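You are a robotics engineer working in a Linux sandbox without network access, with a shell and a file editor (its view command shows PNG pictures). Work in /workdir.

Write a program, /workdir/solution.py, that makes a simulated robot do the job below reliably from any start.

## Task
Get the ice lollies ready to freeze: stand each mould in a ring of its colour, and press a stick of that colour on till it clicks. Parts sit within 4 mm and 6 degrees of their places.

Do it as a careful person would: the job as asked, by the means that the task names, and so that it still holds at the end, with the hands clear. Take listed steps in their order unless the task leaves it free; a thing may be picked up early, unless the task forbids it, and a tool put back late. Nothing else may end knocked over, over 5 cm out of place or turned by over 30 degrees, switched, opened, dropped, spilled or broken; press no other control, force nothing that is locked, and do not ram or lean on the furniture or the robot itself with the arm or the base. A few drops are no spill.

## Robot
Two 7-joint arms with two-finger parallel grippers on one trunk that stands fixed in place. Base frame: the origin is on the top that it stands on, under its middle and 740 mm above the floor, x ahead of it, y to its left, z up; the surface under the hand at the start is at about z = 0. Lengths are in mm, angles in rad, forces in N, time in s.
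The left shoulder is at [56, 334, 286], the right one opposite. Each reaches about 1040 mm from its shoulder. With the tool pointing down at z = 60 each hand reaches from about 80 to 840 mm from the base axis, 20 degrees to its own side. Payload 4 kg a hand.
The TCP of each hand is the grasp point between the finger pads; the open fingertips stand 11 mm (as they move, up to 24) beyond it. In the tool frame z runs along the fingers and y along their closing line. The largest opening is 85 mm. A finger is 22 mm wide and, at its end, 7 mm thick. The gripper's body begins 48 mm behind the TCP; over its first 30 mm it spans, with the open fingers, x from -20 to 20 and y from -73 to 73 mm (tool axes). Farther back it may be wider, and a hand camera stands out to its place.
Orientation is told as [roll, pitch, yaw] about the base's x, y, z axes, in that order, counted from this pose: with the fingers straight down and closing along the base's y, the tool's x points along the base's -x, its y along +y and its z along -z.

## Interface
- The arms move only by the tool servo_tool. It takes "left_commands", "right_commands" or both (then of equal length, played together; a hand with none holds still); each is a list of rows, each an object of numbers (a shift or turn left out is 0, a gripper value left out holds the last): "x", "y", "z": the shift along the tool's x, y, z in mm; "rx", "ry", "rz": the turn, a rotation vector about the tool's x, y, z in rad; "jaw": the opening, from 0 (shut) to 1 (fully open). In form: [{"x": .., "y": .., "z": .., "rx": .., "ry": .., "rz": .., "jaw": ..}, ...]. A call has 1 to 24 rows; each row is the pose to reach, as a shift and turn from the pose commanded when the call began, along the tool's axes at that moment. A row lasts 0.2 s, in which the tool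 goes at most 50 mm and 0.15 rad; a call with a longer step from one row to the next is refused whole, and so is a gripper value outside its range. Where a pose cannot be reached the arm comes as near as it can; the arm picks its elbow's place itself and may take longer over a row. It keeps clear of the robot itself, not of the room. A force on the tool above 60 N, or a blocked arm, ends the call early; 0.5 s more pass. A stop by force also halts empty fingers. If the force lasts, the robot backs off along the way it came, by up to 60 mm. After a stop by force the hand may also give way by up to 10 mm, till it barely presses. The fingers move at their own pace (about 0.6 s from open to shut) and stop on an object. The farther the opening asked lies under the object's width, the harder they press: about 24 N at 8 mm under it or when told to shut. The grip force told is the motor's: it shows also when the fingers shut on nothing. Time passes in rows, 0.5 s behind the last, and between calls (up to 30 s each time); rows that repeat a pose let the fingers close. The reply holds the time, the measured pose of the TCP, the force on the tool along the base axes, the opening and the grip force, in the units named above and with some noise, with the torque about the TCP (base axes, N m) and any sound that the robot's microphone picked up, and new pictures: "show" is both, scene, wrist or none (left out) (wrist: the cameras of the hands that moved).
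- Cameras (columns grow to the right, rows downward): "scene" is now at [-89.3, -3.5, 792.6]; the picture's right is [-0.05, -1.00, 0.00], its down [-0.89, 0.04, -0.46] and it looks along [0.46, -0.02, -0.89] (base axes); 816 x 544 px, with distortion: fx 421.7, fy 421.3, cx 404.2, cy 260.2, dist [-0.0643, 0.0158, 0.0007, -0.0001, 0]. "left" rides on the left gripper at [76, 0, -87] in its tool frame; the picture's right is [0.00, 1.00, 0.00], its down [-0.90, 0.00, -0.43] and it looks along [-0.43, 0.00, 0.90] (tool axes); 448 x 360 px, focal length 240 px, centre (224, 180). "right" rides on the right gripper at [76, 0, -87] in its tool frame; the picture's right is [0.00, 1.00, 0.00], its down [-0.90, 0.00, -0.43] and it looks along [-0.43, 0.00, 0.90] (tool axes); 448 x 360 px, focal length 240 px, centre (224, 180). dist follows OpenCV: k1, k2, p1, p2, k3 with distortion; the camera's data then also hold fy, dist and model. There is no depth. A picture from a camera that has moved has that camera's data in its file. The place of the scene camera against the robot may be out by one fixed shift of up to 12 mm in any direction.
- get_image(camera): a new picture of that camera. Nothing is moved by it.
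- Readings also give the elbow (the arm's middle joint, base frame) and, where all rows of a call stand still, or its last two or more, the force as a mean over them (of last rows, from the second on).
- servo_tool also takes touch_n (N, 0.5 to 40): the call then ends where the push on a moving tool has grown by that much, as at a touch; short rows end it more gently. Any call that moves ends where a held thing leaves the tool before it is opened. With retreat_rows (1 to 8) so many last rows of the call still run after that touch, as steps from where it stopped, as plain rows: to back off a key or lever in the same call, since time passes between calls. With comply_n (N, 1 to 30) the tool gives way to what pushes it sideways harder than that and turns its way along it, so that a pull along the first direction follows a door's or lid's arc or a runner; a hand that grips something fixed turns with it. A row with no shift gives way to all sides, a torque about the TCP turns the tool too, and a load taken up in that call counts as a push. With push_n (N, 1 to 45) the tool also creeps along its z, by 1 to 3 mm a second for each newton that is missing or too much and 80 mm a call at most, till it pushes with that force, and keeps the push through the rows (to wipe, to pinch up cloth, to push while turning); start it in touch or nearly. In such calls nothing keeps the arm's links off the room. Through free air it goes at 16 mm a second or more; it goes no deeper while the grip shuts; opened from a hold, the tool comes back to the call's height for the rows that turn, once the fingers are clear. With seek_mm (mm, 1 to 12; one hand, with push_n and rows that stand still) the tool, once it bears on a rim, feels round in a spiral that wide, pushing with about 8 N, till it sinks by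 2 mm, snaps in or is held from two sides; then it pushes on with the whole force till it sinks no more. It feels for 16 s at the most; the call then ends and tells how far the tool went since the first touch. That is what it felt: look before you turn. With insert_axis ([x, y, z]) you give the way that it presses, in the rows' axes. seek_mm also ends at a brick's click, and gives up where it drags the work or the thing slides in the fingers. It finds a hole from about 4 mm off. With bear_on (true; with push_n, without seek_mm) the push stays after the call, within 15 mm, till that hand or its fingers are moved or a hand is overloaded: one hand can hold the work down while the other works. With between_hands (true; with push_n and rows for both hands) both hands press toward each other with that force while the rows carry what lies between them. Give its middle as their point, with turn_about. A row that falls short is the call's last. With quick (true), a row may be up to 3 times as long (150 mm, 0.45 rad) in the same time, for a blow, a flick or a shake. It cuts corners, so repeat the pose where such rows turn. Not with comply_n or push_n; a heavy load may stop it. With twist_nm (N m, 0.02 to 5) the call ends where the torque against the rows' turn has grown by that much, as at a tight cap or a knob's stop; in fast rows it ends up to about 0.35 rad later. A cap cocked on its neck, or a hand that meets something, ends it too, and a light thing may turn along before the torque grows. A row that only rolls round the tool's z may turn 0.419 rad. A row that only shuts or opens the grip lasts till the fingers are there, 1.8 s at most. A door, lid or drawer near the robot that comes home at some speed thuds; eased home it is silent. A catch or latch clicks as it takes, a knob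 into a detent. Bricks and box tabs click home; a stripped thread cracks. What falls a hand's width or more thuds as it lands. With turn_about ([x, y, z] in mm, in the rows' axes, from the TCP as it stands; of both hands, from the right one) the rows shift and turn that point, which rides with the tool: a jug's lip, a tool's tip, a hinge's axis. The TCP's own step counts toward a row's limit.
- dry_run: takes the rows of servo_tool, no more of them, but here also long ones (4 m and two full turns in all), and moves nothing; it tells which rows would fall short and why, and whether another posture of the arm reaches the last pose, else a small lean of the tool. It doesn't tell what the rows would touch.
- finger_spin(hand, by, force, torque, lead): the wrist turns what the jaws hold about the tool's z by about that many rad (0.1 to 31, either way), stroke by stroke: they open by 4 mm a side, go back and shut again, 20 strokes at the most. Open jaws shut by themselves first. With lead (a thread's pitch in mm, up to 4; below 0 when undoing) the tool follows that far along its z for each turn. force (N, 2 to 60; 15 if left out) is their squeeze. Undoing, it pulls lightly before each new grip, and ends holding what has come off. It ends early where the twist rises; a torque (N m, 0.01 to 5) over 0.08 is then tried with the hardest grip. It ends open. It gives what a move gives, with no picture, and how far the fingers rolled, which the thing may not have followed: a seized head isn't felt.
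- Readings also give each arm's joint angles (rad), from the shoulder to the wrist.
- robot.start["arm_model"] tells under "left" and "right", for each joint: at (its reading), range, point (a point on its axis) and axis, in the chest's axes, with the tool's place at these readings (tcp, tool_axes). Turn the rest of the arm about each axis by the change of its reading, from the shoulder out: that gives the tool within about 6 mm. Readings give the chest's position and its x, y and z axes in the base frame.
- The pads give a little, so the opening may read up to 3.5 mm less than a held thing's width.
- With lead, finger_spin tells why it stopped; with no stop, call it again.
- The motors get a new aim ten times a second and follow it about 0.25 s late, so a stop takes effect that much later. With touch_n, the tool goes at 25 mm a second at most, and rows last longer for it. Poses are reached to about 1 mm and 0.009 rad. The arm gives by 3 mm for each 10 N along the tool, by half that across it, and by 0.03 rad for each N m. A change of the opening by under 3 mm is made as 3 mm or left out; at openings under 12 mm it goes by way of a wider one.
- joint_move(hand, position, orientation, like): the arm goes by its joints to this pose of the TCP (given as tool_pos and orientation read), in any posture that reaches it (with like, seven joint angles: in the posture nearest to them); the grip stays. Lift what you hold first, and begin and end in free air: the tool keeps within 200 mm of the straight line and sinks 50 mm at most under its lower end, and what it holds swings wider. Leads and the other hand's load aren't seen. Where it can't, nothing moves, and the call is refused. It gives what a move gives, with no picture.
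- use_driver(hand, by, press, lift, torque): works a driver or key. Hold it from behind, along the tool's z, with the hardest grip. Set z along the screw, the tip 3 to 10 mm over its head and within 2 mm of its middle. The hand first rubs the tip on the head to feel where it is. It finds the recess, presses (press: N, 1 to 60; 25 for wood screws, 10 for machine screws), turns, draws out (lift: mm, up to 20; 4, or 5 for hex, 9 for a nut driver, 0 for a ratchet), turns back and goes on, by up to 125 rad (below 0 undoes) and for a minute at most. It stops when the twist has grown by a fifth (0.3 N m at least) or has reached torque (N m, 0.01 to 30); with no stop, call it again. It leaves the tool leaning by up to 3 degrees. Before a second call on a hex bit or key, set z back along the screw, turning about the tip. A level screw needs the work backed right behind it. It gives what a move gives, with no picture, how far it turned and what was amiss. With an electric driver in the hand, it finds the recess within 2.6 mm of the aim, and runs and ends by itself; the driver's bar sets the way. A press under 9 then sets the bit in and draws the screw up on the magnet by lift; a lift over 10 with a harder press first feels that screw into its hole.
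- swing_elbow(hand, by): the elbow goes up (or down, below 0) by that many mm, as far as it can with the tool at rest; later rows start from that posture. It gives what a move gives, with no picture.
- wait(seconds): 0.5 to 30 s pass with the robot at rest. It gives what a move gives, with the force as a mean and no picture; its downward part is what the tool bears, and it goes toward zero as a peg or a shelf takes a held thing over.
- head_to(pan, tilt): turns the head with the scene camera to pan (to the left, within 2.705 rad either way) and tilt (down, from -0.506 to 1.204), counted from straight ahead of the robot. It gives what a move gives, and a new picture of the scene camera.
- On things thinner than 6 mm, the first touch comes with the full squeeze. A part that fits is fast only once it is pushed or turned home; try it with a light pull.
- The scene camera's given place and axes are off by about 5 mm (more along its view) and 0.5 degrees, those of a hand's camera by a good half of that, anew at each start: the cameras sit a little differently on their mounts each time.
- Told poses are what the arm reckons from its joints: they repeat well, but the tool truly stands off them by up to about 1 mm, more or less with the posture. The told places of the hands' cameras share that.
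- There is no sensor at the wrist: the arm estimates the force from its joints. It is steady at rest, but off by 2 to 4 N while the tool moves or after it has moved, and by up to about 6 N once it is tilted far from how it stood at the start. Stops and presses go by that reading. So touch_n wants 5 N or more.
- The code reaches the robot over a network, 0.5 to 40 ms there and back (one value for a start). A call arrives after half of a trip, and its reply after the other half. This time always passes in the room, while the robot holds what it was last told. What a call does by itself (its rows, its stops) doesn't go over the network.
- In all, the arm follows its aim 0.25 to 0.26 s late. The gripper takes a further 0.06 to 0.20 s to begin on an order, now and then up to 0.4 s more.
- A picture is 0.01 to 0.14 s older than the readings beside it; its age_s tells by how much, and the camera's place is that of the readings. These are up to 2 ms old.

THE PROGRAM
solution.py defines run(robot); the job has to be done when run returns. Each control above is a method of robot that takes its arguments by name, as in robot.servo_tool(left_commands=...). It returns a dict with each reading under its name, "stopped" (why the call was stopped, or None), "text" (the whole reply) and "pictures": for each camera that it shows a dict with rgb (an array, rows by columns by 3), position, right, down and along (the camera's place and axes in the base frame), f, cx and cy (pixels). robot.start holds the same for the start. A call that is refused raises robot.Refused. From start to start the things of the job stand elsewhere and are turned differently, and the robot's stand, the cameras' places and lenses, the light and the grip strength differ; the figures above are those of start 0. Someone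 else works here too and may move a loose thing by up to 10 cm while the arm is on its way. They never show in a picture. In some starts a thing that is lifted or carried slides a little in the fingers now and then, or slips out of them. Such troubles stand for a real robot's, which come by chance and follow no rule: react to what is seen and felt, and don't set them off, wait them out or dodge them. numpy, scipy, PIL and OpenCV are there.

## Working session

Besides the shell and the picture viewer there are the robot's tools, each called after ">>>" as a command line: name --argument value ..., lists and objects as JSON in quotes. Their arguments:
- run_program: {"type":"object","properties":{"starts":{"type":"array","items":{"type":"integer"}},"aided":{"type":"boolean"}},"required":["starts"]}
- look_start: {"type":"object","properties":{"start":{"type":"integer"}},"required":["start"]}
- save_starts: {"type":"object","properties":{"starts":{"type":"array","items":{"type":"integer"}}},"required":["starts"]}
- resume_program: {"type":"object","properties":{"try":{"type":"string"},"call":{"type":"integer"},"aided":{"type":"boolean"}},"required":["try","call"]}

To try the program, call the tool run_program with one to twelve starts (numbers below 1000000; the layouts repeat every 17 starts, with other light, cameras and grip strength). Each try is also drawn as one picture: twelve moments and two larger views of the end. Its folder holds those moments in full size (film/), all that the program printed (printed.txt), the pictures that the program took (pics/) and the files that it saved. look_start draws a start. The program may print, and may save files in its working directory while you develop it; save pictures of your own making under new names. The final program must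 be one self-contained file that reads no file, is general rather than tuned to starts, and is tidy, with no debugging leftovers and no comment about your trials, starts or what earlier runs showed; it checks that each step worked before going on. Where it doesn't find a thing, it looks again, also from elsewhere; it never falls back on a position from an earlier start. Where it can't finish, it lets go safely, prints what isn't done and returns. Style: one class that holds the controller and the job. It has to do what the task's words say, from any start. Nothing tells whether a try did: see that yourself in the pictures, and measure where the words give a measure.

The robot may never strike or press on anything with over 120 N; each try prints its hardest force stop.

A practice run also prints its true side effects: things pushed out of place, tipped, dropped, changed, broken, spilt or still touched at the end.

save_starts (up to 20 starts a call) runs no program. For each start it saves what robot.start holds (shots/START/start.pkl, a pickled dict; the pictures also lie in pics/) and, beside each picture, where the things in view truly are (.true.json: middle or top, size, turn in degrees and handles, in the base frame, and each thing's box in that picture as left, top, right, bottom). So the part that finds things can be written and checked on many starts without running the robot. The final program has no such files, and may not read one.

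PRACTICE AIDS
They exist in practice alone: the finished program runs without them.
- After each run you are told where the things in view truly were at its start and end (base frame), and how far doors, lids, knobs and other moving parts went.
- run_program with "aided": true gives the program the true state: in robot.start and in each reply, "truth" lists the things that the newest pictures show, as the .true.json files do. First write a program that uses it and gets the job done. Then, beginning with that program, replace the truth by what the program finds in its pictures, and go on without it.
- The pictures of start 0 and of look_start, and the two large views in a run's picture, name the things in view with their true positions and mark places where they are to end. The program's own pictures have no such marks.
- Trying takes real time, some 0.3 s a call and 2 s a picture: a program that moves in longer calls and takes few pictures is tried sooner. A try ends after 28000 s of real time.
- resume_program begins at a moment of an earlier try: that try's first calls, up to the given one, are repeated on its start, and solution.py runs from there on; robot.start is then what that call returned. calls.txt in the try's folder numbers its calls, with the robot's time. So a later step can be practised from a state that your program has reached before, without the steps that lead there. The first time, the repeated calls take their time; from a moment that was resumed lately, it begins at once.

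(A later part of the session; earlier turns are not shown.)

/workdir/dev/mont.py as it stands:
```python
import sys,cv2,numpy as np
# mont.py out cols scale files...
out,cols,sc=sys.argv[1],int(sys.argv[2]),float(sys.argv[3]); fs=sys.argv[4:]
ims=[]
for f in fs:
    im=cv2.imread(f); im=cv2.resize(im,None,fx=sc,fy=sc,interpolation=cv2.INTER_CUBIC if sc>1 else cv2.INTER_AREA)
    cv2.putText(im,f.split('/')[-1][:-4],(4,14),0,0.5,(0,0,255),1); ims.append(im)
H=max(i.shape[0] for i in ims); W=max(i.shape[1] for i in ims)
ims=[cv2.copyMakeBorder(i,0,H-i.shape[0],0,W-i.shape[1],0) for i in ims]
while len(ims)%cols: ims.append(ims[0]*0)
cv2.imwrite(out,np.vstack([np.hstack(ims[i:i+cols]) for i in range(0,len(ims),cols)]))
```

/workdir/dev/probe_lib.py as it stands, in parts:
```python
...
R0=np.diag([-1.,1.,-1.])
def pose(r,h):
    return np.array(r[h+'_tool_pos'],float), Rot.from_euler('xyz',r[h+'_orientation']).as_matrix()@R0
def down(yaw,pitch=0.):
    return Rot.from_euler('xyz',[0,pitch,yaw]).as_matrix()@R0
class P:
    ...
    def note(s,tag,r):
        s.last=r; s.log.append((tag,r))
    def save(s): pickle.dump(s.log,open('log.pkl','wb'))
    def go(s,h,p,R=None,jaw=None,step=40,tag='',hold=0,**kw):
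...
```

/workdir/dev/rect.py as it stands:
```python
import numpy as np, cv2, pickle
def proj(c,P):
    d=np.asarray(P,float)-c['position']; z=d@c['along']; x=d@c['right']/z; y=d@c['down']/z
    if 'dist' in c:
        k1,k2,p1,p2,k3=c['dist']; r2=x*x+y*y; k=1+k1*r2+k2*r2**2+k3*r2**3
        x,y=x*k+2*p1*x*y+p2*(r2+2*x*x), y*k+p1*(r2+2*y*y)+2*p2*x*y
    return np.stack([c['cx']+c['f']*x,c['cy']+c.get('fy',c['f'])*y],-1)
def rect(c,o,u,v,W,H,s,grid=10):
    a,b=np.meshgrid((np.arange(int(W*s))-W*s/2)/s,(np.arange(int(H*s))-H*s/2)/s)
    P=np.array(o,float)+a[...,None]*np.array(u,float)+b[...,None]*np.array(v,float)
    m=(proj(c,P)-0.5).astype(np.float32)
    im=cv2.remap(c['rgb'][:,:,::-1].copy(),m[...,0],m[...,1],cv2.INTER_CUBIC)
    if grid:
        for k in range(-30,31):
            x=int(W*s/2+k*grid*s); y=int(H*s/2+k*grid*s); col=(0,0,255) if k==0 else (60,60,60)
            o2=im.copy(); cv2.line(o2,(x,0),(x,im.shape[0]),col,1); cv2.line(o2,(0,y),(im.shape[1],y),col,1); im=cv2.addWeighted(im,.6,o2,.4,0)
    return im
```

View /tmp/a.png

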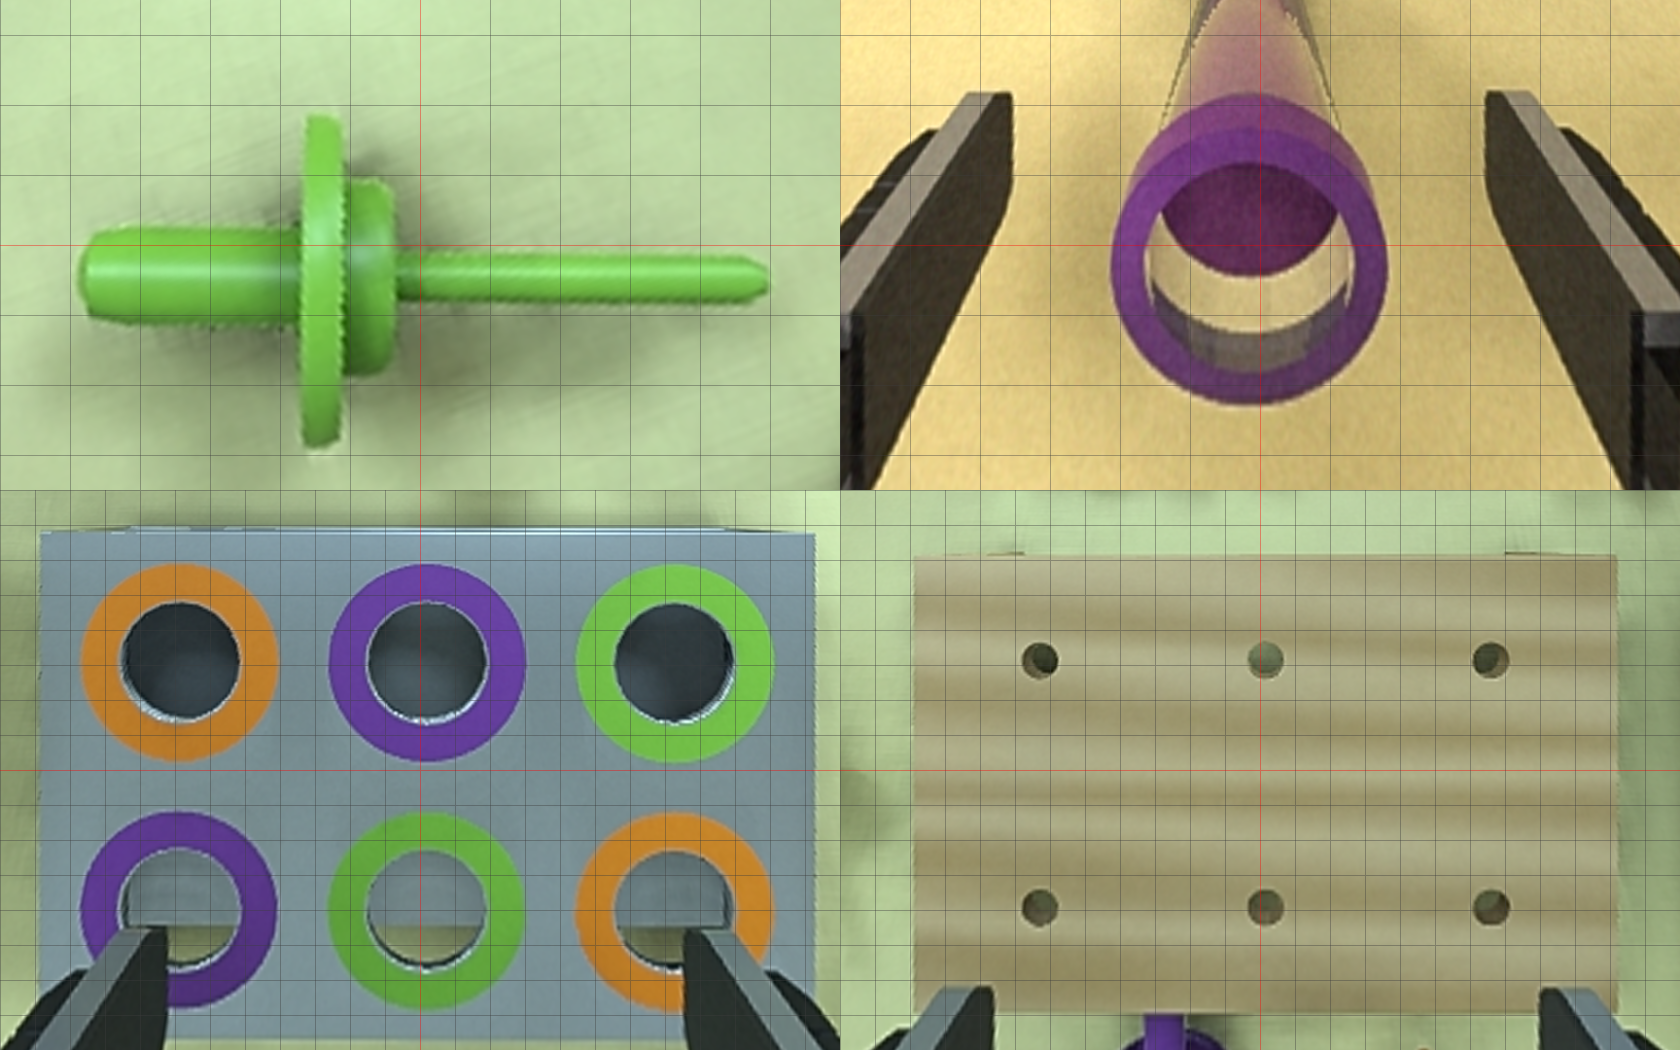

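```bash
cd /workdir; cat > dev/kin.py <<'EOF'
import numpy as np
from scipy.spatial.transform import Rotation as Rot
class Kin:
    def __init__(s,start,h):
        m=start['arm_model'][h]; o=np.array(start['chest position'])
        s.at=np.array(m['at']); s.lo,s.hi=np.array(m['range']).T
        s.pt=np.array(m['point'])+o; s.ax=np.array(m['axis']); s.ax/=np.linalg.norm(s.ax,axis=1)[:,None]
        s.tcp=np.array(m['tcp'])+o; s.R=np.array(m['tool_axes']).T
    def fk(s,q):
        q=np.atleast_2d(q); n=len(q); R=np.tile(np.eye(3),(n,1,1)); t=np.zeros((n,3)); P=[];A=[]
        for i in range(7):
            P.append(R@s.pt[i]+t); A.append(R@s.ax[i])
            Ri=Rot.from_rotvec((q[:,i]-s.at[i])[:,None]*s.ax[i]).as_matrix()
            R=R@Ri; t=P[-1]-R@s.pt[i]
        return R@s.tcp+t,R@s.R,np.stack(P,1),np.stack(A,1)
    def ik(s,p,R,q,it=40,margin=0.1):
        q=np.array(np.atleast_2d(q),float)
        for k in range(it):
            pp,RR,P,A=s.fk(q)
            e=np.concatenate([(p-pp)/300,Rot.from_matrix(R@RR.transpose(0,2,1)).as_rotvec()],1)
            J=np.concatenate([np.cross(A,pp[:,None]-P)/300,A],2).transpose(0,2,1)
            dq=(J.transpose(0,2,1)@np.linalg.solve(J@J.transpose(0,2,1)+1e-3*np.eye(6),e[...,None]))[...,0]
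            dq/=np.maximum(1,np.abs(dq).max(1)/0.4)[:,None]
            q=np.clip(q+dq,s.lo+margin,s.hi-margin)
        return q,np.linalg.norm(e,axis=1)
    def best(s,p,R,near,n=200):
        rng=np.random.default_rng(0); q=rng.uniform(s.lo,s.hi,(n,7)); q[:,:4]=near[:4]+rng.normal(0,.3,(n,4)); q[0]=near
        q,e=s.ik(np.array(p,float),R,q); c=np.abs(q-near)@np.array([2,2,2,1,.6,.6,.3])+1e4*(e>1e-3)-s.fk(q)[2][:,3,2]/100
        return q[c.argmin()],e[c.argmin()]
EOF
python3 -c "
import sys; sys.path.insert(0,'dev')
from kin import *; from probe_lib import *
st=pickle.load(open('shots/0/start.pkl','rb'))
for h in ['left','right']:
    k=Kin(st,h)
    for t,r in pickle.load(open('runs/002_start0/log.pkl','rb'))[::3]:
        p,R,P,A=k.fk(r[h+'_joint angles']); pm,Rm=pose(r,h)
        print(h,(p[0]-pm).round(1),Rot.from_matrix(R[0]@Rm.T).as_rotvec().round(3),(P[0,3]-r[h+'_elbow']).round(1))
    p,R,P,A=k.fk(np.zeros(7)); print(P[0].round(1),A[0].round(2),p,R.round(2))
for i in range(17):
    s=pickle.load(open(f'shots/{i}/start.pkl','rb')); print(i,s['left_joint angles'],s['left_elbow'],s['right_joint angles'],s['right_elbow'],s['left_orientation'][2],s['right_orientation'][2],s['arm_model']['left']['point'][0])
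"
cat dev/probe_lib.py dev/kin.py > solution.py; cat >> solution.py <<'EOF'
def axes(z,x):
    z=np.array(z,float); z/=np.linalg.norm(z); x=np.array(x,float); x-=z*(x@z); x/=np.linalg.norm(x)
    return np.column_stack([x,np.cross(z,x),z])
def run(robot):
    s=P(robot); K={h:Kin(robot.start,h) for h in('left','right')}
    def jm(h,p,R,tag=''):
        q,e=K[h].best(p,R,np.array(s.last[h+'_joint angles'])); t=time.time(); t0=s.last['t']; q0=np.array(s.last[h+'_joint angles'])
        try: r=robot.joint_move(hand=h,position=[float(v) for v in p],orientation=[float(v) for v in Rot.from_matrix(R@R0.T).as_euler('xyz')],like=[float(v) for v in q])
        except robot.Refused as ex: print('REFUSED',tag,ex); return
        s.note(tag,r); pm,Rm=pose(r,h); s.cmd[h]=(np.array(p,float),R)
        print('JM',tag,'e %.4f'%e,'dt %.1f'%(r['t']-t0),'dq',np.abs(q-q0).max().round(2),'err',(pm-p).round(1),Rot.from_matrix(Rm@R.T).as_rotvec().round(3),'q',q.round(2),'got-like',(np.array(r[h+'_joint angles'])-q).round(2),r['stopped'],'real %.1f'%(time.time()-t), r['text'].split('\n')[-1])
    def pic(c,tag):
        t=time.time(); r=robot.get_image(camera=c); s.log.append((tag,r)); print('pic',c,'real %.1f'%(time.time()-t),list(r.keys())[:6],r.get('t'))
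    jm('right',[350,-400,350],down(-0.5),'park')
    jm('left',[280,-60,380],axes([0,-1,0],[0.88,0,0.47]),'side'); pic('scene','side')
    jm('left',[280,-60,380],axes([0,-1,0],[-0.47,0,0.88]),'front'); pic('scene','front')
    s.go('left',[280,-60,380],jaw=0.3,hold=2); pic('scene','front_half')
    jm('left',[351,415,200],down(0),'back')
    s.go('left',[351,415,200],jaw=0.7); s.go('left',[351,415,75]); s.go('left',[351,415,75],jaw=0.3,hold=3); s.go('left',[351,415,180])
    s.go('left',[315,12,180]); s.go('left',[315,12,100]); r=s.go('left',[315,12,70],touch_n=6,tag='mould_in',show='wrist')
    p=s.cmd['left'][0]; s.go('left',p,jaw=0.65,hold=2); s.go('left',p+[0,0,100],tag='mould_set',show='wrist',hold=1); s.go('left',[400,300,330])
    # purple stick 199,-137, blade towards -156 deg
    a=np.radians(-156); u=-np.array([np.cos(a),np.sin(a),0]); Z=np.array([0,0,1.]); b=np.radians(45)
    o=np.array([199,-137,23.])+11.5*u
    R=axes(-np.cos(b)*u-np.sin(b)*Z,Z); g=o+24*u-12*R[:,2]
    s.go('right',s.cmd['right'][0],jaw=0.5)
    jm('right',g-R[:,2]*60+[0,0,150],R,'above')
    s.go('right',g-R[:,2]*60,R,tag='pre',show='wrist',hold=1)
    s.go('right',g,R,tag='at',show='wrist',touch_n=8)
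    s.go('right',g,R,jaw=0.0,hold=3,tag='grip',show='wrist')
    s.go('right',g+[0,0,200],R,tag='lift',show='wrist',hold=1)
    m=np.array([-0.5,-0.866,0]); R2=axes(-np.cos(b)*Z-np.sin(b)*m,-Z); g2=np.array([315,12,85.])+24*Z-12*R2[:,2]
    jm('right',g2+[0,0,130],R2,'over')
    s.go('right',g2+[0,0,75],R2,tag='hover',show='both',hold=1)
    s.go('right',g2+[0,0,20],R2,tag='near',show='wrist',hold=1)
    for f in (6,10,10,10):
        r=s.go('right',s.cmd['right'][0]-[0,0,25],R2,step=5,touch_n=f,tag='press',show='wrist'); print(r['text'].split('head pan')[1], [t for t in r['truth'] if 'purple' in t['name']], g2)
        if 'click' in r['text']: print(r.keys()); break
    p=s.cmd['right'][0]; s.go('right',p,jaw=0.4,hold=2); s.go('right',p-R2[:,2]*70,tag='off',show='both',hold=1)
    for pan,tilt in((0,0.3),(1.2,0.4),(-1.2,0.4)):
        r=robot.head_to(pan=pan,tilt=tilt); s.note('head',r)
    s.save()
EOF
```

```text
left [-0.1 -0.4  0.1] [0.    0.001 0.   ] [ 0.   0.1 -0.2]
left [ 0.  -0.4  0.1] [-0.002  0.001 -0.001] [-0.1  0.2 -0.2]
left [-0.1 -0.3  0.2] [ 0.     0.001 -0.002] [ 0.   0.1 -0.2]
left [-0.3  0.1 -0.1] [ 0. -0.  0.] [ 0.1 -0.4  0.4]
left [-0.2  0.1  0.1] [-0.001  0.001  0.002] [-0.1  0.4  0.6]
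left [ 0.1  0.4 -0.1] [-0.     0.001  0.003] [ 0.1  0.3 -0.2]
[[  60.   330.   157.6]
 [  60.   335.4  285.9]
 [  59.9  341.8  496.3]
 [  60.   335.5  706.7]
 [  60.   329.2  915.2]
 [  59.9  329.  1021. ]
 [  60.   328.8 1188.5]] [[ 0.  0. -1.]
 [ 0.  1.  0.]
 [-0.  0.  1.]
 [-0.  1. -0.]
 [ 0.  0.  1.]
 [-0.  1. -0.]
 [ 0. -0.  1.]] [[  59.98341417  328.75886645 1330.54850745]] [[[-1.  0.  0.]
  [-0. -1. -0.]
  [ 0. -0.  1.]]]
right [-0.1 -0.3 -0.1] [ 0.001 -0.001 -0.001] [-0.4  0.7 -0.2]
right [-0.4 -0.1 -0.6] [-0.001  0.003 -0.001] [ 0.3 -0.2 -0.2]
right [0.2 0.4 0.4] [ 0.    -0.001  0.   ] [-0.2 -0.2  0.5]
right [ 0.4 -0.1  0.4] [0.    0.    0.001] [-0.5  0.6 -0.4]
right [ 0.4 -0.1  0.4] [ 0.     0.    -0.001] [-0.7  0.2 -0.3]
right [ 0.4 -0.1  0.4] [ 0.  0. -0.] [-0.7  0.2 -0.3]
[[  60.  -330.   157.6]
 [  60.  -335.4  285.9]
 [  60.  -341.8  496.3]
 [  60.  -335.4  706.7]
 [  59.9 -329.   915.1]
 [  60.  -328.8 1021. ]
 [  59.9 -328.6 1188.4]] [[ 0.  0.  1.]
 [ 0.  1.  0.]
 [ 0. -0. -1.]
 [ 0.  1. -0.]
 [-0. -0. -1.]
 [-0.  1. -0.]
 [ 0. -0. -1.]] [[  59.91973321 -328.59592886 1330.52067714]] [[[-1.  0. -0.]
  [-0. -1.  0.]
  [-0.  0.  1.]]]
0 [-0.84, 0.564, -1.501, 1.503, 0.562, 1.59, 2.501] [198.1, 501.0, 645.1] [0.585, 0.258, -0.175, 1.463, 0.042, 1.424, 2.381] [152.2, -275.9, 693.0] 0.005 -0.002 [60.0, 330.0, -128.3]
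1 [0.468, 0.201, -0.251, 1.506, 0.051, 1.44, 2.423] [135.9, 297.8, 698.0] [-0.632, 0.511, -1.279, 1.415, 0.489, 1.566, 2.532] [216.0, -456.8, 655.8] 0.0 0.0 [60.0, 330.0, -128.3]
2 [0.497, 0.62, 1.182, 1.367, -0.571, 1.518, -2.503] [284.1, 219.0, 625.0] [0.127, 0.398, -0.567, 1.478, 0.216, 1.33, 2.429] [220.0, -316.0, 674.9] 0.002 0.0 [60.0, 330.0, -128.3]
3 [-0.953, 0.651, -1.642, 1.627, 0.649, 1.569, 2.435] [195.1, 541.1, 625.0] [0.309, 0.459, -0.419, 1.445, 0.19, 1.278, 2.398] [237.1, -279.9, 664.0] 0.0 0.0 [60.0, 330.0, -128.3]
4 [-0.805, 0.609, -1.415, 1.67, 0.611, 1.398, 2.445] [214.7, 507.0, 634.2] [0.639, 0.295, -0.131, 1.546, 0.042, 1.302, 2.367] [161.1, -262.2, 688.9] 0.002 0.002 [60.0, 330.0, -128.3]
5 [-0.372, 0.45, -0.843, 1.553, 0.344, 1.293, 2.625] [223.9, 401.9, 667.2] [0.119, 0.398, -0.604, 1.412, 0.225, 1.401, 2.417] [219.2, -318.0, 675.0] 0.0 0.0 [60.0, 330.0, -128.3]
6 [-0.658, 0.665, -1.162, 1.403, 0.606, 1.461, 2.655] [255.9, 493.0, 621.0] [-0.002, 0.34, -0.663, 1.44, 0.208, 1.433, 2.478] [196.7, -336.9, 684.0] 0.0 0.0 [60.0, 330.0, -128.3]
7 [0.592, 0.513, -0.183, 0.997, 0.089, 1.637, 2.398] [234.0, 220.0, 652.8] [0.627, 0.3, 1.091, 1.485, -0.267, 1.517, -2.681] [171.1, -260.8, 686.0] -0.002 0.0 [60.0, 330.0, -128.3]
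8 [0.436, 0.225, -0.312, 1.52, 0.07, 1.408, 2.389] [144.9, 296.0, 696.1] [-0.347, 0.529, -0.942, 1.501, 0.433, 1.333, 2.51] [253.0, -408.1, 652.0] 0.0 0.002 [60.0, 330.0, -128.3]
9 [-0.236, 0.545, -0.883, 1.415, 0.419, 1.374, 2.489] [266.1, 388.0, 648.0] [-0.237, 0.29, -0.822, 1.567, 0.215, 1.379, 2.539] [171.0, -364.3, 690.0] 0.0 0.004 [60.0, 330.0, -128.3]
10 [0.403, 0.442, -0.358, 1.133, 0.15, 1.592, 2.416] [226.2, 266.1, 666.9] [2.093, -0.546, 1.279, 1.756, 0.52, 1.56, 2.278] [175.1, -509.8, 649.0] 0.0 0.0 [60.0, 330.0, -128.3]
11 [-0.787, 0.492, -1.346, 1.513, 0.478, 1.513, 2.58] [189.0, 473.9, 659.9] [-0.087, 0.36, -0.707, 1.648, 0.248, 1.225, 2.468] [203.0, -349.0, 681.1] 0.004 0.0 [60.0, 330.0, -128.3]
12 [-0.052, 0.351, -0.677, 1.599, 0.227, 1.272, 2.48] [200.0, 344.1, 682.0] [-0.199, 0.286, -0.799, 1.484, 0.206, 1.457, 2.538] [170.9, -359.9, 691.1] 0.0 0.0 [60.0, 330.0, -128.3]
13 [-0.365, 0.592, -1.1, 1.412, 0.525, 1.45, 2.416] [272.0, 420.2, 638.0] [-0.342, 0.546, -0.995, 1.445, 0.459, 1.396, 2.477] [259.0, -410.0, 647.9] 0.004 0.0 [60.0, 330.0, -128.3]
14 [-0.508, 0.459, -1.093, 1.379, 0.407, 1.541, 2.59] [213.8, 426.1, 665.0] [-0.012, 0.382, -0.695, 1.534, 0.248, 1.314, 2.431] [213.0, -338.9, 678.0] 0.0 0.002 [60.0, 330.0, -128.3]
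15 [-0.494, 0.546, -1.012, 1.456, 0.464, 1.395, 2.608] [245.0, 439.1, 648.0] [0.009, 0.387, -0.667, 1.552, 0.246, 1.288, 2.431] [215.1, -335.0, 677.1] 0.0 0.0 [60.0, 330.0, -128.3]
16 [0.166, 0.239, 0.492, 1.466, -0.113, 1.464, -2.817] [162.0, 319.1, 694.0] [0.393, 0.438, -0.307, 1.381, 0.131, 1.342, 2.44] [225.1, -267.8, 667.9] 0.0 0.0 [60.0, 330.0, -128.3]
```

>>> run_program --starts '[0]' --aided true

```text
start 0: the program ran to its end; ended at 76 s after 36 calls; force stops 0; side effects: none; picture: runs/003_start0/film.png
truly, at the start (base frame, mm): lolly stand middle [350.0, 12.0, 25.0], turned -90.0 degrees; green lolly mould middle [535.0, 195.0, 40.0], turned 37.0 degrees; purple lolly mould middle [351.0, 415.0, 40.0], turned 127.0 degrees; orange lolly mould middle [428.0, 201.0, 40.0], turned -106.0 degrees; orange lolly mould middle [198.0, 207.0, 40.0], turned -14.0 degrees; green lolly mould middle [218.0, 44.0, 40.0], turned -37.0 degrees; purple lolly mould middle [493.0, 96.0, 40.0], turned 120.0 degrees; green lolly stick middle [220.0, -306.0, 23.0], turned -69.0 degrees; purple lolly stick middle [473.0, -303.0, 23.0], turned 2.0 degrees; orange lolly stick middle [166.0, 114.0, 23.0], turned 4.0 degrees; orange lolly stick middle [494.0, -205.0, 23.0], turned -167.0 degrees; green lolly stick middle [371.0, -447.0, 23.0], turned 13.0 degrees; purple lolly stick middle [199.0, -137.0, 23.0], turned -156.0 degrees; stick holder middle [340.0, -270.0, 30.0], turned -90.0 degrees; leaflet middle [697.0, -34.0, 133.0], turned -88.0 degrees
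truly, at the end (base frame, mm): lolly stand middle [350.0, 12.0, 25.0], turned -90.0 degrees; green lolly mould middle [535.0, 195.0, 40.0], turned 37.0 degrees; purple lolly mould middle [316.0, 13.0, 45.0], turned 127.0 degrees; orange lolly mould middle [428.0, 201.0, 40.0], turned -106.0 degrees; orange lolly mould middle [198.0, 207.0, 40.0], turned -14.0 degrees; green lolly mould middle [218.0, 44.0, 40.0], turned -37.0 degrees; purple lolly mould middle [493.0, 96.0, 40.0], turned 120.0 degrees; purple lolly stick middle [473.0, -303.0, 23.0], turned 2.0 degrees; orange lolly stick middle [166.0, 114.0, 23.0], turned 4.0 degrees; orange lolly stick middle [494.0, -205.0, 23.0], turned -167.0 degrees; green lolly stick middle [371.0, -447.0, 23.0], turned 13.0 degrees; purple lolly stick middle [310.0, 6.0, 81.0], turned -115.0 degrees; stick holder middle [340.0, -270.0, 30.0], turned -90.0 degrees; leaflet middle [697.0, -34.0, 133.0], turned -88.0 degrees
e': [493.0, 96.0, 40.0], 'size': [39.0, 39.0, 80.0], 'yaw': 120.0, 'tilt': 0, 'foot_top_z': [0.0, 80.0]}, {'name': 'purple lolly stick', 'centre': [473.0, -303.0, 23.0], 'size': [46.0, 46.0, 97.0], 'yaw': 2.0, 'tilt': 90, 'foot_top_z': [0.0, 46.0]}, {'name': 'purple lolly stick', 'centre': [317.0, 14.0, 137.0], 'size': [46.0, 46.0, 97.0], 'yaw': -119.0, 'tilt': 1, 'foot_top_z': [88.0, 186.0]}] [310.75731264   4.6516655  117.48537471]
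press right t 65.5 aim [310.8   4.7  62.5] err [  3.8   3.4 112.2] [-0.017  0.016  0.007] F [2.1, 0.7, -0.2] gap 14.0 24.0 stop None q [0.572, 0.265, -0.253, 2.529, 0.304, -0.401, 3.074] real 0.9
, tilt: [-0.049, 1.093] [{'name': 'purple lolly mould', 'centre': [316.0, 13.0, 45.0], 'size': [39.0, 39.0, 80.0], 'yaw': 127.0, 'tilt': 0, 'foot_top_z': [5.0, 85.0]}, {'name': 'purple lolly mould', 'centre': [493.0, 96.0, 40.0], 'size': [39.0, 39.0, 80.0], 'yaw': 120.0, 'tilt': 0, 'foot_top_z': [0.0, 80.0]}, {'name': 'purple lolly stick', 'centre': [473.0, -303.0, 23.0], 'size': [46.0, 46.0, 97.0], 'yaw': 2.0, 'tilt': 90, 'foot_top_z': [0.0, 46.0]}, {'name': 'purple lolly stick', 'centre': [318.0, 15.0, 132.0], 'size': [46.0, 46.0, 97.0], 'yaw': -119.0, 'tilt': 1, 'foot_top_z': [82.0, 181.0]}] [310.75731264   4.6516655  117.48537471]
press right t 66.4 aim [310.8   4.7  37.5] err [  4.3   4.6 132.3] [-0.019  0.017  0.007] F [1.6, 0.2, -0.7] gap 14.0 23.4 stop None q [0.609, 0.284, -0.216, 2.534, 0.298, -0.428, 3.079] real 0.9
, tilt: [-0.049, 1.093] [{'name': 'purple lolly mould', 'centre': [316.0, 13.0, 45.0], 'size': [39.0, 39.0, 80.0], 'yaw': 127.0, 'tilt': 0, 'foot_top_z': [5.0, 85.0]}, {'name': 'purple lolly mould', 'centre': [493.0, 96.0, 40.0], 'size': [39.0, 39.0, 80.0], 'yaw': 120.0, 'tilt': 0, 'foot_top_z': [0.0, 80.0]}, {'name': 'purple lolly stick', 'centre': [473.0, -303.0, 23.0], 'size': [46.0, 46.0, 97.0], 'yaw': 2.0, 'tilt': 90, 'foot_top_z': [0.0, 46.0]}, {'name': 'purple lolly stick', 'centre': [318.0, 16.0, 126.0], 'size': [46.0, 46.0, 97.0], 'yaw': -119.0, 'tilt': 2, 'foot_top_z': [77.0, 176.0]}] [310.75731264   4.6516655  117.48537471]
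 right t 67.9 aim [310.8   4.7  37.5] err [  5.1   4.4 132.4] [-0.019  0.017  0.005] F [1.7, 0.8, -0.6] gap 34.4 0.0 stop None q [0.604, 0.283, -0.218, 2.532, 0.304, -0.426, 3.077] real 1.1
off right t 70.1 aim [286.  -38.2  87. ] err [  6.5   5.3 134. ] [-0.018  0.024  0.006] F [1.5, -0.2, -0.9] gap 34.4 0.1 stop None q [-0.684, 0.14, -1.457, 2.534, 0.634, -0.162, 2.806] real 1.9
```

```bash
cd /workdir/runs/003_start0; grep -v '^, tilt' printed.txt | cut -c1-330 | head -32; ls pics/*.png | tr '\n' ' '; cd pics; python3 /workdir/dev/mont.py /tmp/a.png 2 1 $(ls *scene.png | sed -n '2,3p;7,8p')
```

```text
JM park e 0.0000 dt 3.0 dq 0.89 err [-0.2  0.   0.1] [-0.     0.004  0.001] q [ 0.51 -0.06  0.71  1.77  0.04  1.42  2.83] got-like [-0.04  0.01 -0.03 -0.   -0.01  0.    0.01] None real 1.3 head pan, tilt: [-0.049, 1.093]
JM side e 0.0933 dt 8.1 dq 2.58 err [-0.2 -0.1  0. ] [ 0.003 -0.001 -0.002] q [-0.42  0.6  -1.05  2.43 -2.01  0.97  2.01] got-like [ 0.02 -0.03  0.04  0.05  0.02  0.03 -0.02] None real 3.5 head pan, tilt: [-0.049, 1.093]
pic scene real 0.8 ['stopped', 'text', 'taken', 'truth', 'pictures'] None
JM front e 0.5419 dt 9.7 dq 0.96 err [ 0.1 -0.5  0.1] [ 0.001 -0.001 -0.002] q [-0.3   0.51 -0.84  2.43 -1.95  1.12  2.95] got-like [-0.25  0.5  -0.67  0.04  2.67 -1.65 -2.  ] None real 4.0 head pan, tilt: [-0.049, 1.093]
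pic scene real 0.8 ['stopped', 'text', 'taken', 'truth', 'pictures'] None
 left t 22.4 aim [280. -60. 380.] err [0.  0.2 0. ] [ 0.001 -0.001 -0.001] F [-0.7, 2.0, 2.9] gap 26.0 0.0 stop None q [-0.548, 1.002, -1.51, 2.473, 0.714, -0.531, 0.951] real 0.7
pic scene real 0.6 ['stopped', 'text', 'taken', 'truth', 'pictures'] None
JM back e 0.0000 dt 5.7 dq 1.74 err [-0.3  0.  -0.2] [ 0.002 -0.002 -0.002] q [-1.34  0.56 -1.49  2.07  0.63  1.11  2.69] got-like [-0.    0.02 -0.02  0.    0.02  0.01 -0.02] None real 2.6 head pan, tilt: [-0.049, 1.093]
 left t 29.2 aim [351. 415. 200.] err [-0.3  0.  -0.3] [ 0.002 -0.002 -0.002] F [0.8, -1.2, 1.1] gap 60.0 0.0 stop None q [-1.34, 0.576, -1.513, 2.077, 0.649, 1.121, 2.665] real 0.7
 left t 30.5 aim [351. 415.  75.] err [-0.3 -0.7  0.2] [ 0.     0.    -0.002] F [0.2, 0.2, 1.4] gap 60.0 0.0 stop None q [-1.047, 0.731, -1.107, 2.265, 1.004, 0.787, 2.375] real 0.6
 left t 32.2 aim [351. 415.  75.] err [-0.5 -0.6 -0.2] [ 0.     0.002 -0.002] F [0.0, 1.4, 1.0] gap 38.0 23.7 stop None q [-1.049, 0.733, -1.107, 2.265, 1.004, 0.789, 2.375] real 1.1
 left t 33.3 aim [351. 415. 180.] err [-0.2  0.1  0.6] [ 0.     0.002 -0.002] F [1.0, -0.5, -0.3] gap 38.0 24.0 stop None q [-1.297, 0.579, -1.44, 2.112, 0.674, 1.058, 2.653] real 0.9
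 left t 36.8 aim [315.  12. 180.] err [0.5 1.1 0.8] [ 0.     0.002 -0.002] F [0.8, -0.3, 0.3] gap 38.0 23.4 stop None q [0.197, 0.609, -1.054, 1.806, 0.597, 1.086, 1.674] real 2.7
 left t 37.8 aim [315.  12. 100.] err [-0.2  0.6  0.1] [ 0.     0.    -0.003] F [1.1, 1.1, 1.8] gap 38.0 23.9 stop None q [0.29, 0.724, -0.92, 1.915, 0.745, 0.89, 1.552] real 0.8
mould_in left t 39.5 aim [315.  12.  70.] err [0.  0.5 9.6] [ 0.     0.002 -0.002] F [0.1, 0.3, 2.7] gap 38.0 23.7 stop stopped in row 1 (left hand): the force on the tool changed by as much as was asked; the commanded pose now lies on the row's line, as far along as the tool got q [0.314, 0.756, -0.88, 1.932, 0.787, 0.841, 1.51
 left t 41.8 aim [315.   12.5  79.6] err [-0.1  0.  -0.1] [0. 0. 0.] F [0.3, 0.1, 1.9] gap 55.2 0.0 stop None q [0.314, 0.756, -0.88, 1.932, 0.787, 0.841, 1.518] real 1.3
mould_set left t 43.1 aim [315.   12.5 179.6] err [-0.9 -0.5  0. ] [-0.    -0.002  0.   ] F [1.7, 0.2, 0.9] gap 55.2 0.0 stop None q [0.208, 0.607, -1.045, 1.81, 0.593, 1.079, 1.672] real 0.8
 left t 45.4 aim [400. 300. 330.] err [-1.9  0.4 -0.2] [-0.003 -0.002  0.   ] F [-0.5, -0.7, 1.4] gap 55.2 0.0 stop None q [-1.005, 0.403, -1.51, 1.679, 0.401, 1.447, 2.592] real 1.0
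 right t 46.5 aim [ 350. -400.  350.] err [0.1 0.3 0.1] [-0.     0.004  0.003] F [0.2, 0.2, -0.3] gap 42.4 0.1 stop None q [0.471, -0.058, 0.674, 1.766, 0.038, 1.424, 2.841] real 0.7
JM above e 0.0009 dt 2.6 dq 0.73 err [-0.3  1.  -0.1] [ 0.    -0.004  0.002] q [ 0.65  0.67  0.01  1.48 -0.17  1.76  2.95] got-like [-0.02  0.   -0.03 -0.    0.01 -0.   -0.02] None real 1.2 head pan, tilt: [-0.049, 1.093]
pre right t 50.6 aim [ 277.9 -101.9   73.9] err [-0.  -0.2 -0.1] [-0.002 -0.    -0.   ] F [1.2, -1.2, -1.1] gap 42.4 0.0 stop None q [0.475, 0.944, -0.29, 1.566, 0.007, 1.412, 2.813] real 1.0
at right t 53.5 aim [ 239.2 -119.1   31.5] err [-0.5  0.   0. ] [-0.002 -0.    -0.002] F [2.1, -1.5, -2.0] gap 42.4 0.0 stop None q [0.445, 0.993, -0.351, 1.717, 0.056, 1.223, 2.758] real 1.9
grip right t 55.2 aim [ 239.2 -119.1   31.5] err [-0.4  0.   0. ] [-0.002 -0.    -0.   ] F [2.0, -1.4, -2.1] gap 14.0 23.6 stop None q [0.445, 0.991, -0.351, 1.717, 0.056, 1.223, 2.759] real 1.5
lift right t 56.9 aim [ 239.2 -119.1  231.5] err [ 0.1 -0.1  0.3] [-0.002  0.001 -0.   ] F [0.0, -1.6, -0.7] gap 14.0 23.7 stop None q [0.382, 0.632, -0.449, 1.614, -0.045, 1.677, 2.717] real 1.7
REFUSED over it found no way there; nothing moved
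hover right t 61.1 aim [310.8   4.7 192.5] err [0.8 0.5 0.8] [-0.002 -0.001 -0.002] F [1.9, 0.1, 0.1] gap 14.0 24.2 stop None q [0.476, 0.202, -0.363, 2.531, 0.283, -0.36, 3.079] real 3.9
near right t 62.6 aim [310.8   4.7 137.5] err [ 0.7  0.4 55.7] [-0.002 -0.001 -0.002] F [2.0, 0.1, 0.0] gap 14.0 24.1 stop None q [0.476, 0.204, -0.363, 2.531, 0.283, -0.36, 3.079] real 1.3
press right t 63.7 aim [310.8   4.7 112.5] err [ 2.1  1.3 72.6] [-0.011  0.009 -0.002] F [1.5, 0.6, -0.4] gap 14.0 24.1 stop None q [0.525, 0.229, -0.312, 2.529, 0.284, -0.372, 3.079] real 1.2
press right t 64.6 aim [310.8   4.7  87.5] err [ 2.4  2.3 92.3] [-0.011  0.009 -0.002] F [1.0, -0.2, 0.3] gap 14.0 24.0 stop None q [0.572, 0.246, -0.26, 2.536, 0.284, -0.4, 3.079] real 0.9
press right t 65.5 aim [310.8   4.7  62.5] err [  3.8   3.4 112.2] [-0.017  0.016  0.007] F [2.1, 0.7, -0.2] gap 14.0 24.0 stop None q [0.572, 0.265, -0.253, 2.529, 0.304, -0.401, 3.074] real 0.9
press right t 66.4 aim [310.8   4.7  37.5] err [  4.3   4.6 132.3] [-0.019  0.017  0.007] F [1.6, 0.2, -0.7] gap 14.0 23.4 stop None q [0.609, 0.284, -0.216, 2.534, 0.298, -0.428, 3.079] real 0.9
 right t 67.9 aim [310.8   4.7  37.5] err [  5.1   4.4 132.4] [-0.019  0.017  0.005] F [1.7, 0.8, -0.6] gap 34.4 0.0 stop None q [0.604, 0.283, -0.218, 2.532, 0.304, -0.426, 3.077] real 1.1
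pics/000_left.png pics/000_right.png pics/000_scene.png pics/004_scene.png pics/007_scene.png pics/009_scene.png pics/019_left.png pics/022_left.png pics/027_right.png pics/029_right.png pics/030_right.png pics/031_right.png pics/034_right.png pics/034_scene.png pics/035_right.png pics/036_right.png pics/037_right.png pics/038_right.png pics/039_right.png pics/042_right.png pics/042_scene.png pics/043_scene.png pics/044_scene.png pics/045_scene.png 
```

View /tmp/a.png

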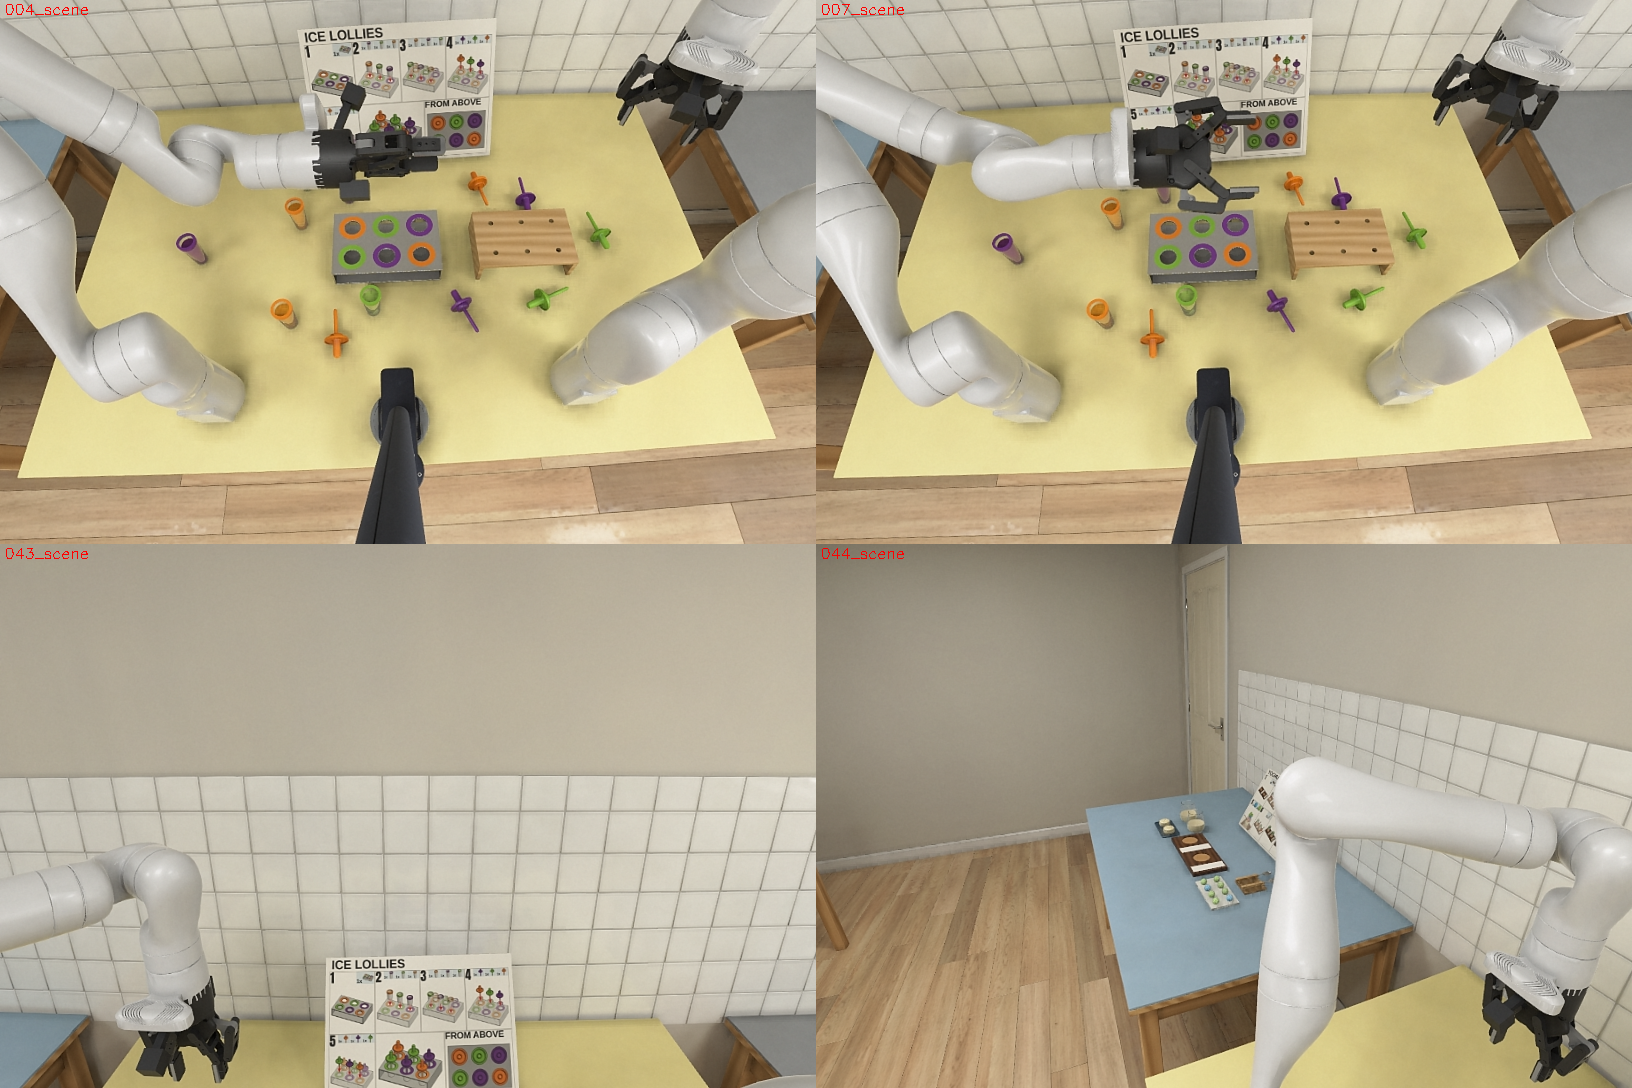

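```bash
cd /workdir; python3 -c "
import sys; sys.path.insert(0,'dev')
from rect import *; from probe_lib import *
L=pickle.load(open('runs/003_start0/log.pkl','rb'))
def G(t,k): return [r for tt,r in L if tt==t][k]
p,R=pose(G('side',0),'left'); i1=rect(G('side',1)['pictures']['scene'],p-150*R[:,2],R[:,2],-R[:,0],400,220,4,20)
p,R=pose(G('front',0),'left'); i2=rect(G('front',1)['pictures']['scene'],p-150*R[:,2],R[:,2],-R[:,1],400,170,4,20)
i3=rect(G('front_half',0)['pictures']['scene'],p-150*R[:,2],R[:,2],-R[:,1],400,150,4,20)
c=G('side',1)['pictures']['scene']; p,R=pose(G('side',0),'left'); print(R.T@(c['position']-p)); p,R=pose(G('front',0),'left'); print(R.T@(c['position']-p))
cv2.imwrite('/tmp/a.png',cv2.resize(np.vstack([i1,i2,i3]),None,fx=.75,fy=.75,interpolation=cv2.INTER_AREA))
"; cd runs/003_start0/pics; python3 /workdir/dev/mont.py /tmp/b.png 3 1.1 022_left.png 027_right.png 029_right.png 031_right.png 034_right.png 042_right.png
```

```text
[-130.59016293  537.90167318  -57.31604779]
[538.04739635 130.93646124 -56.76488704]
```

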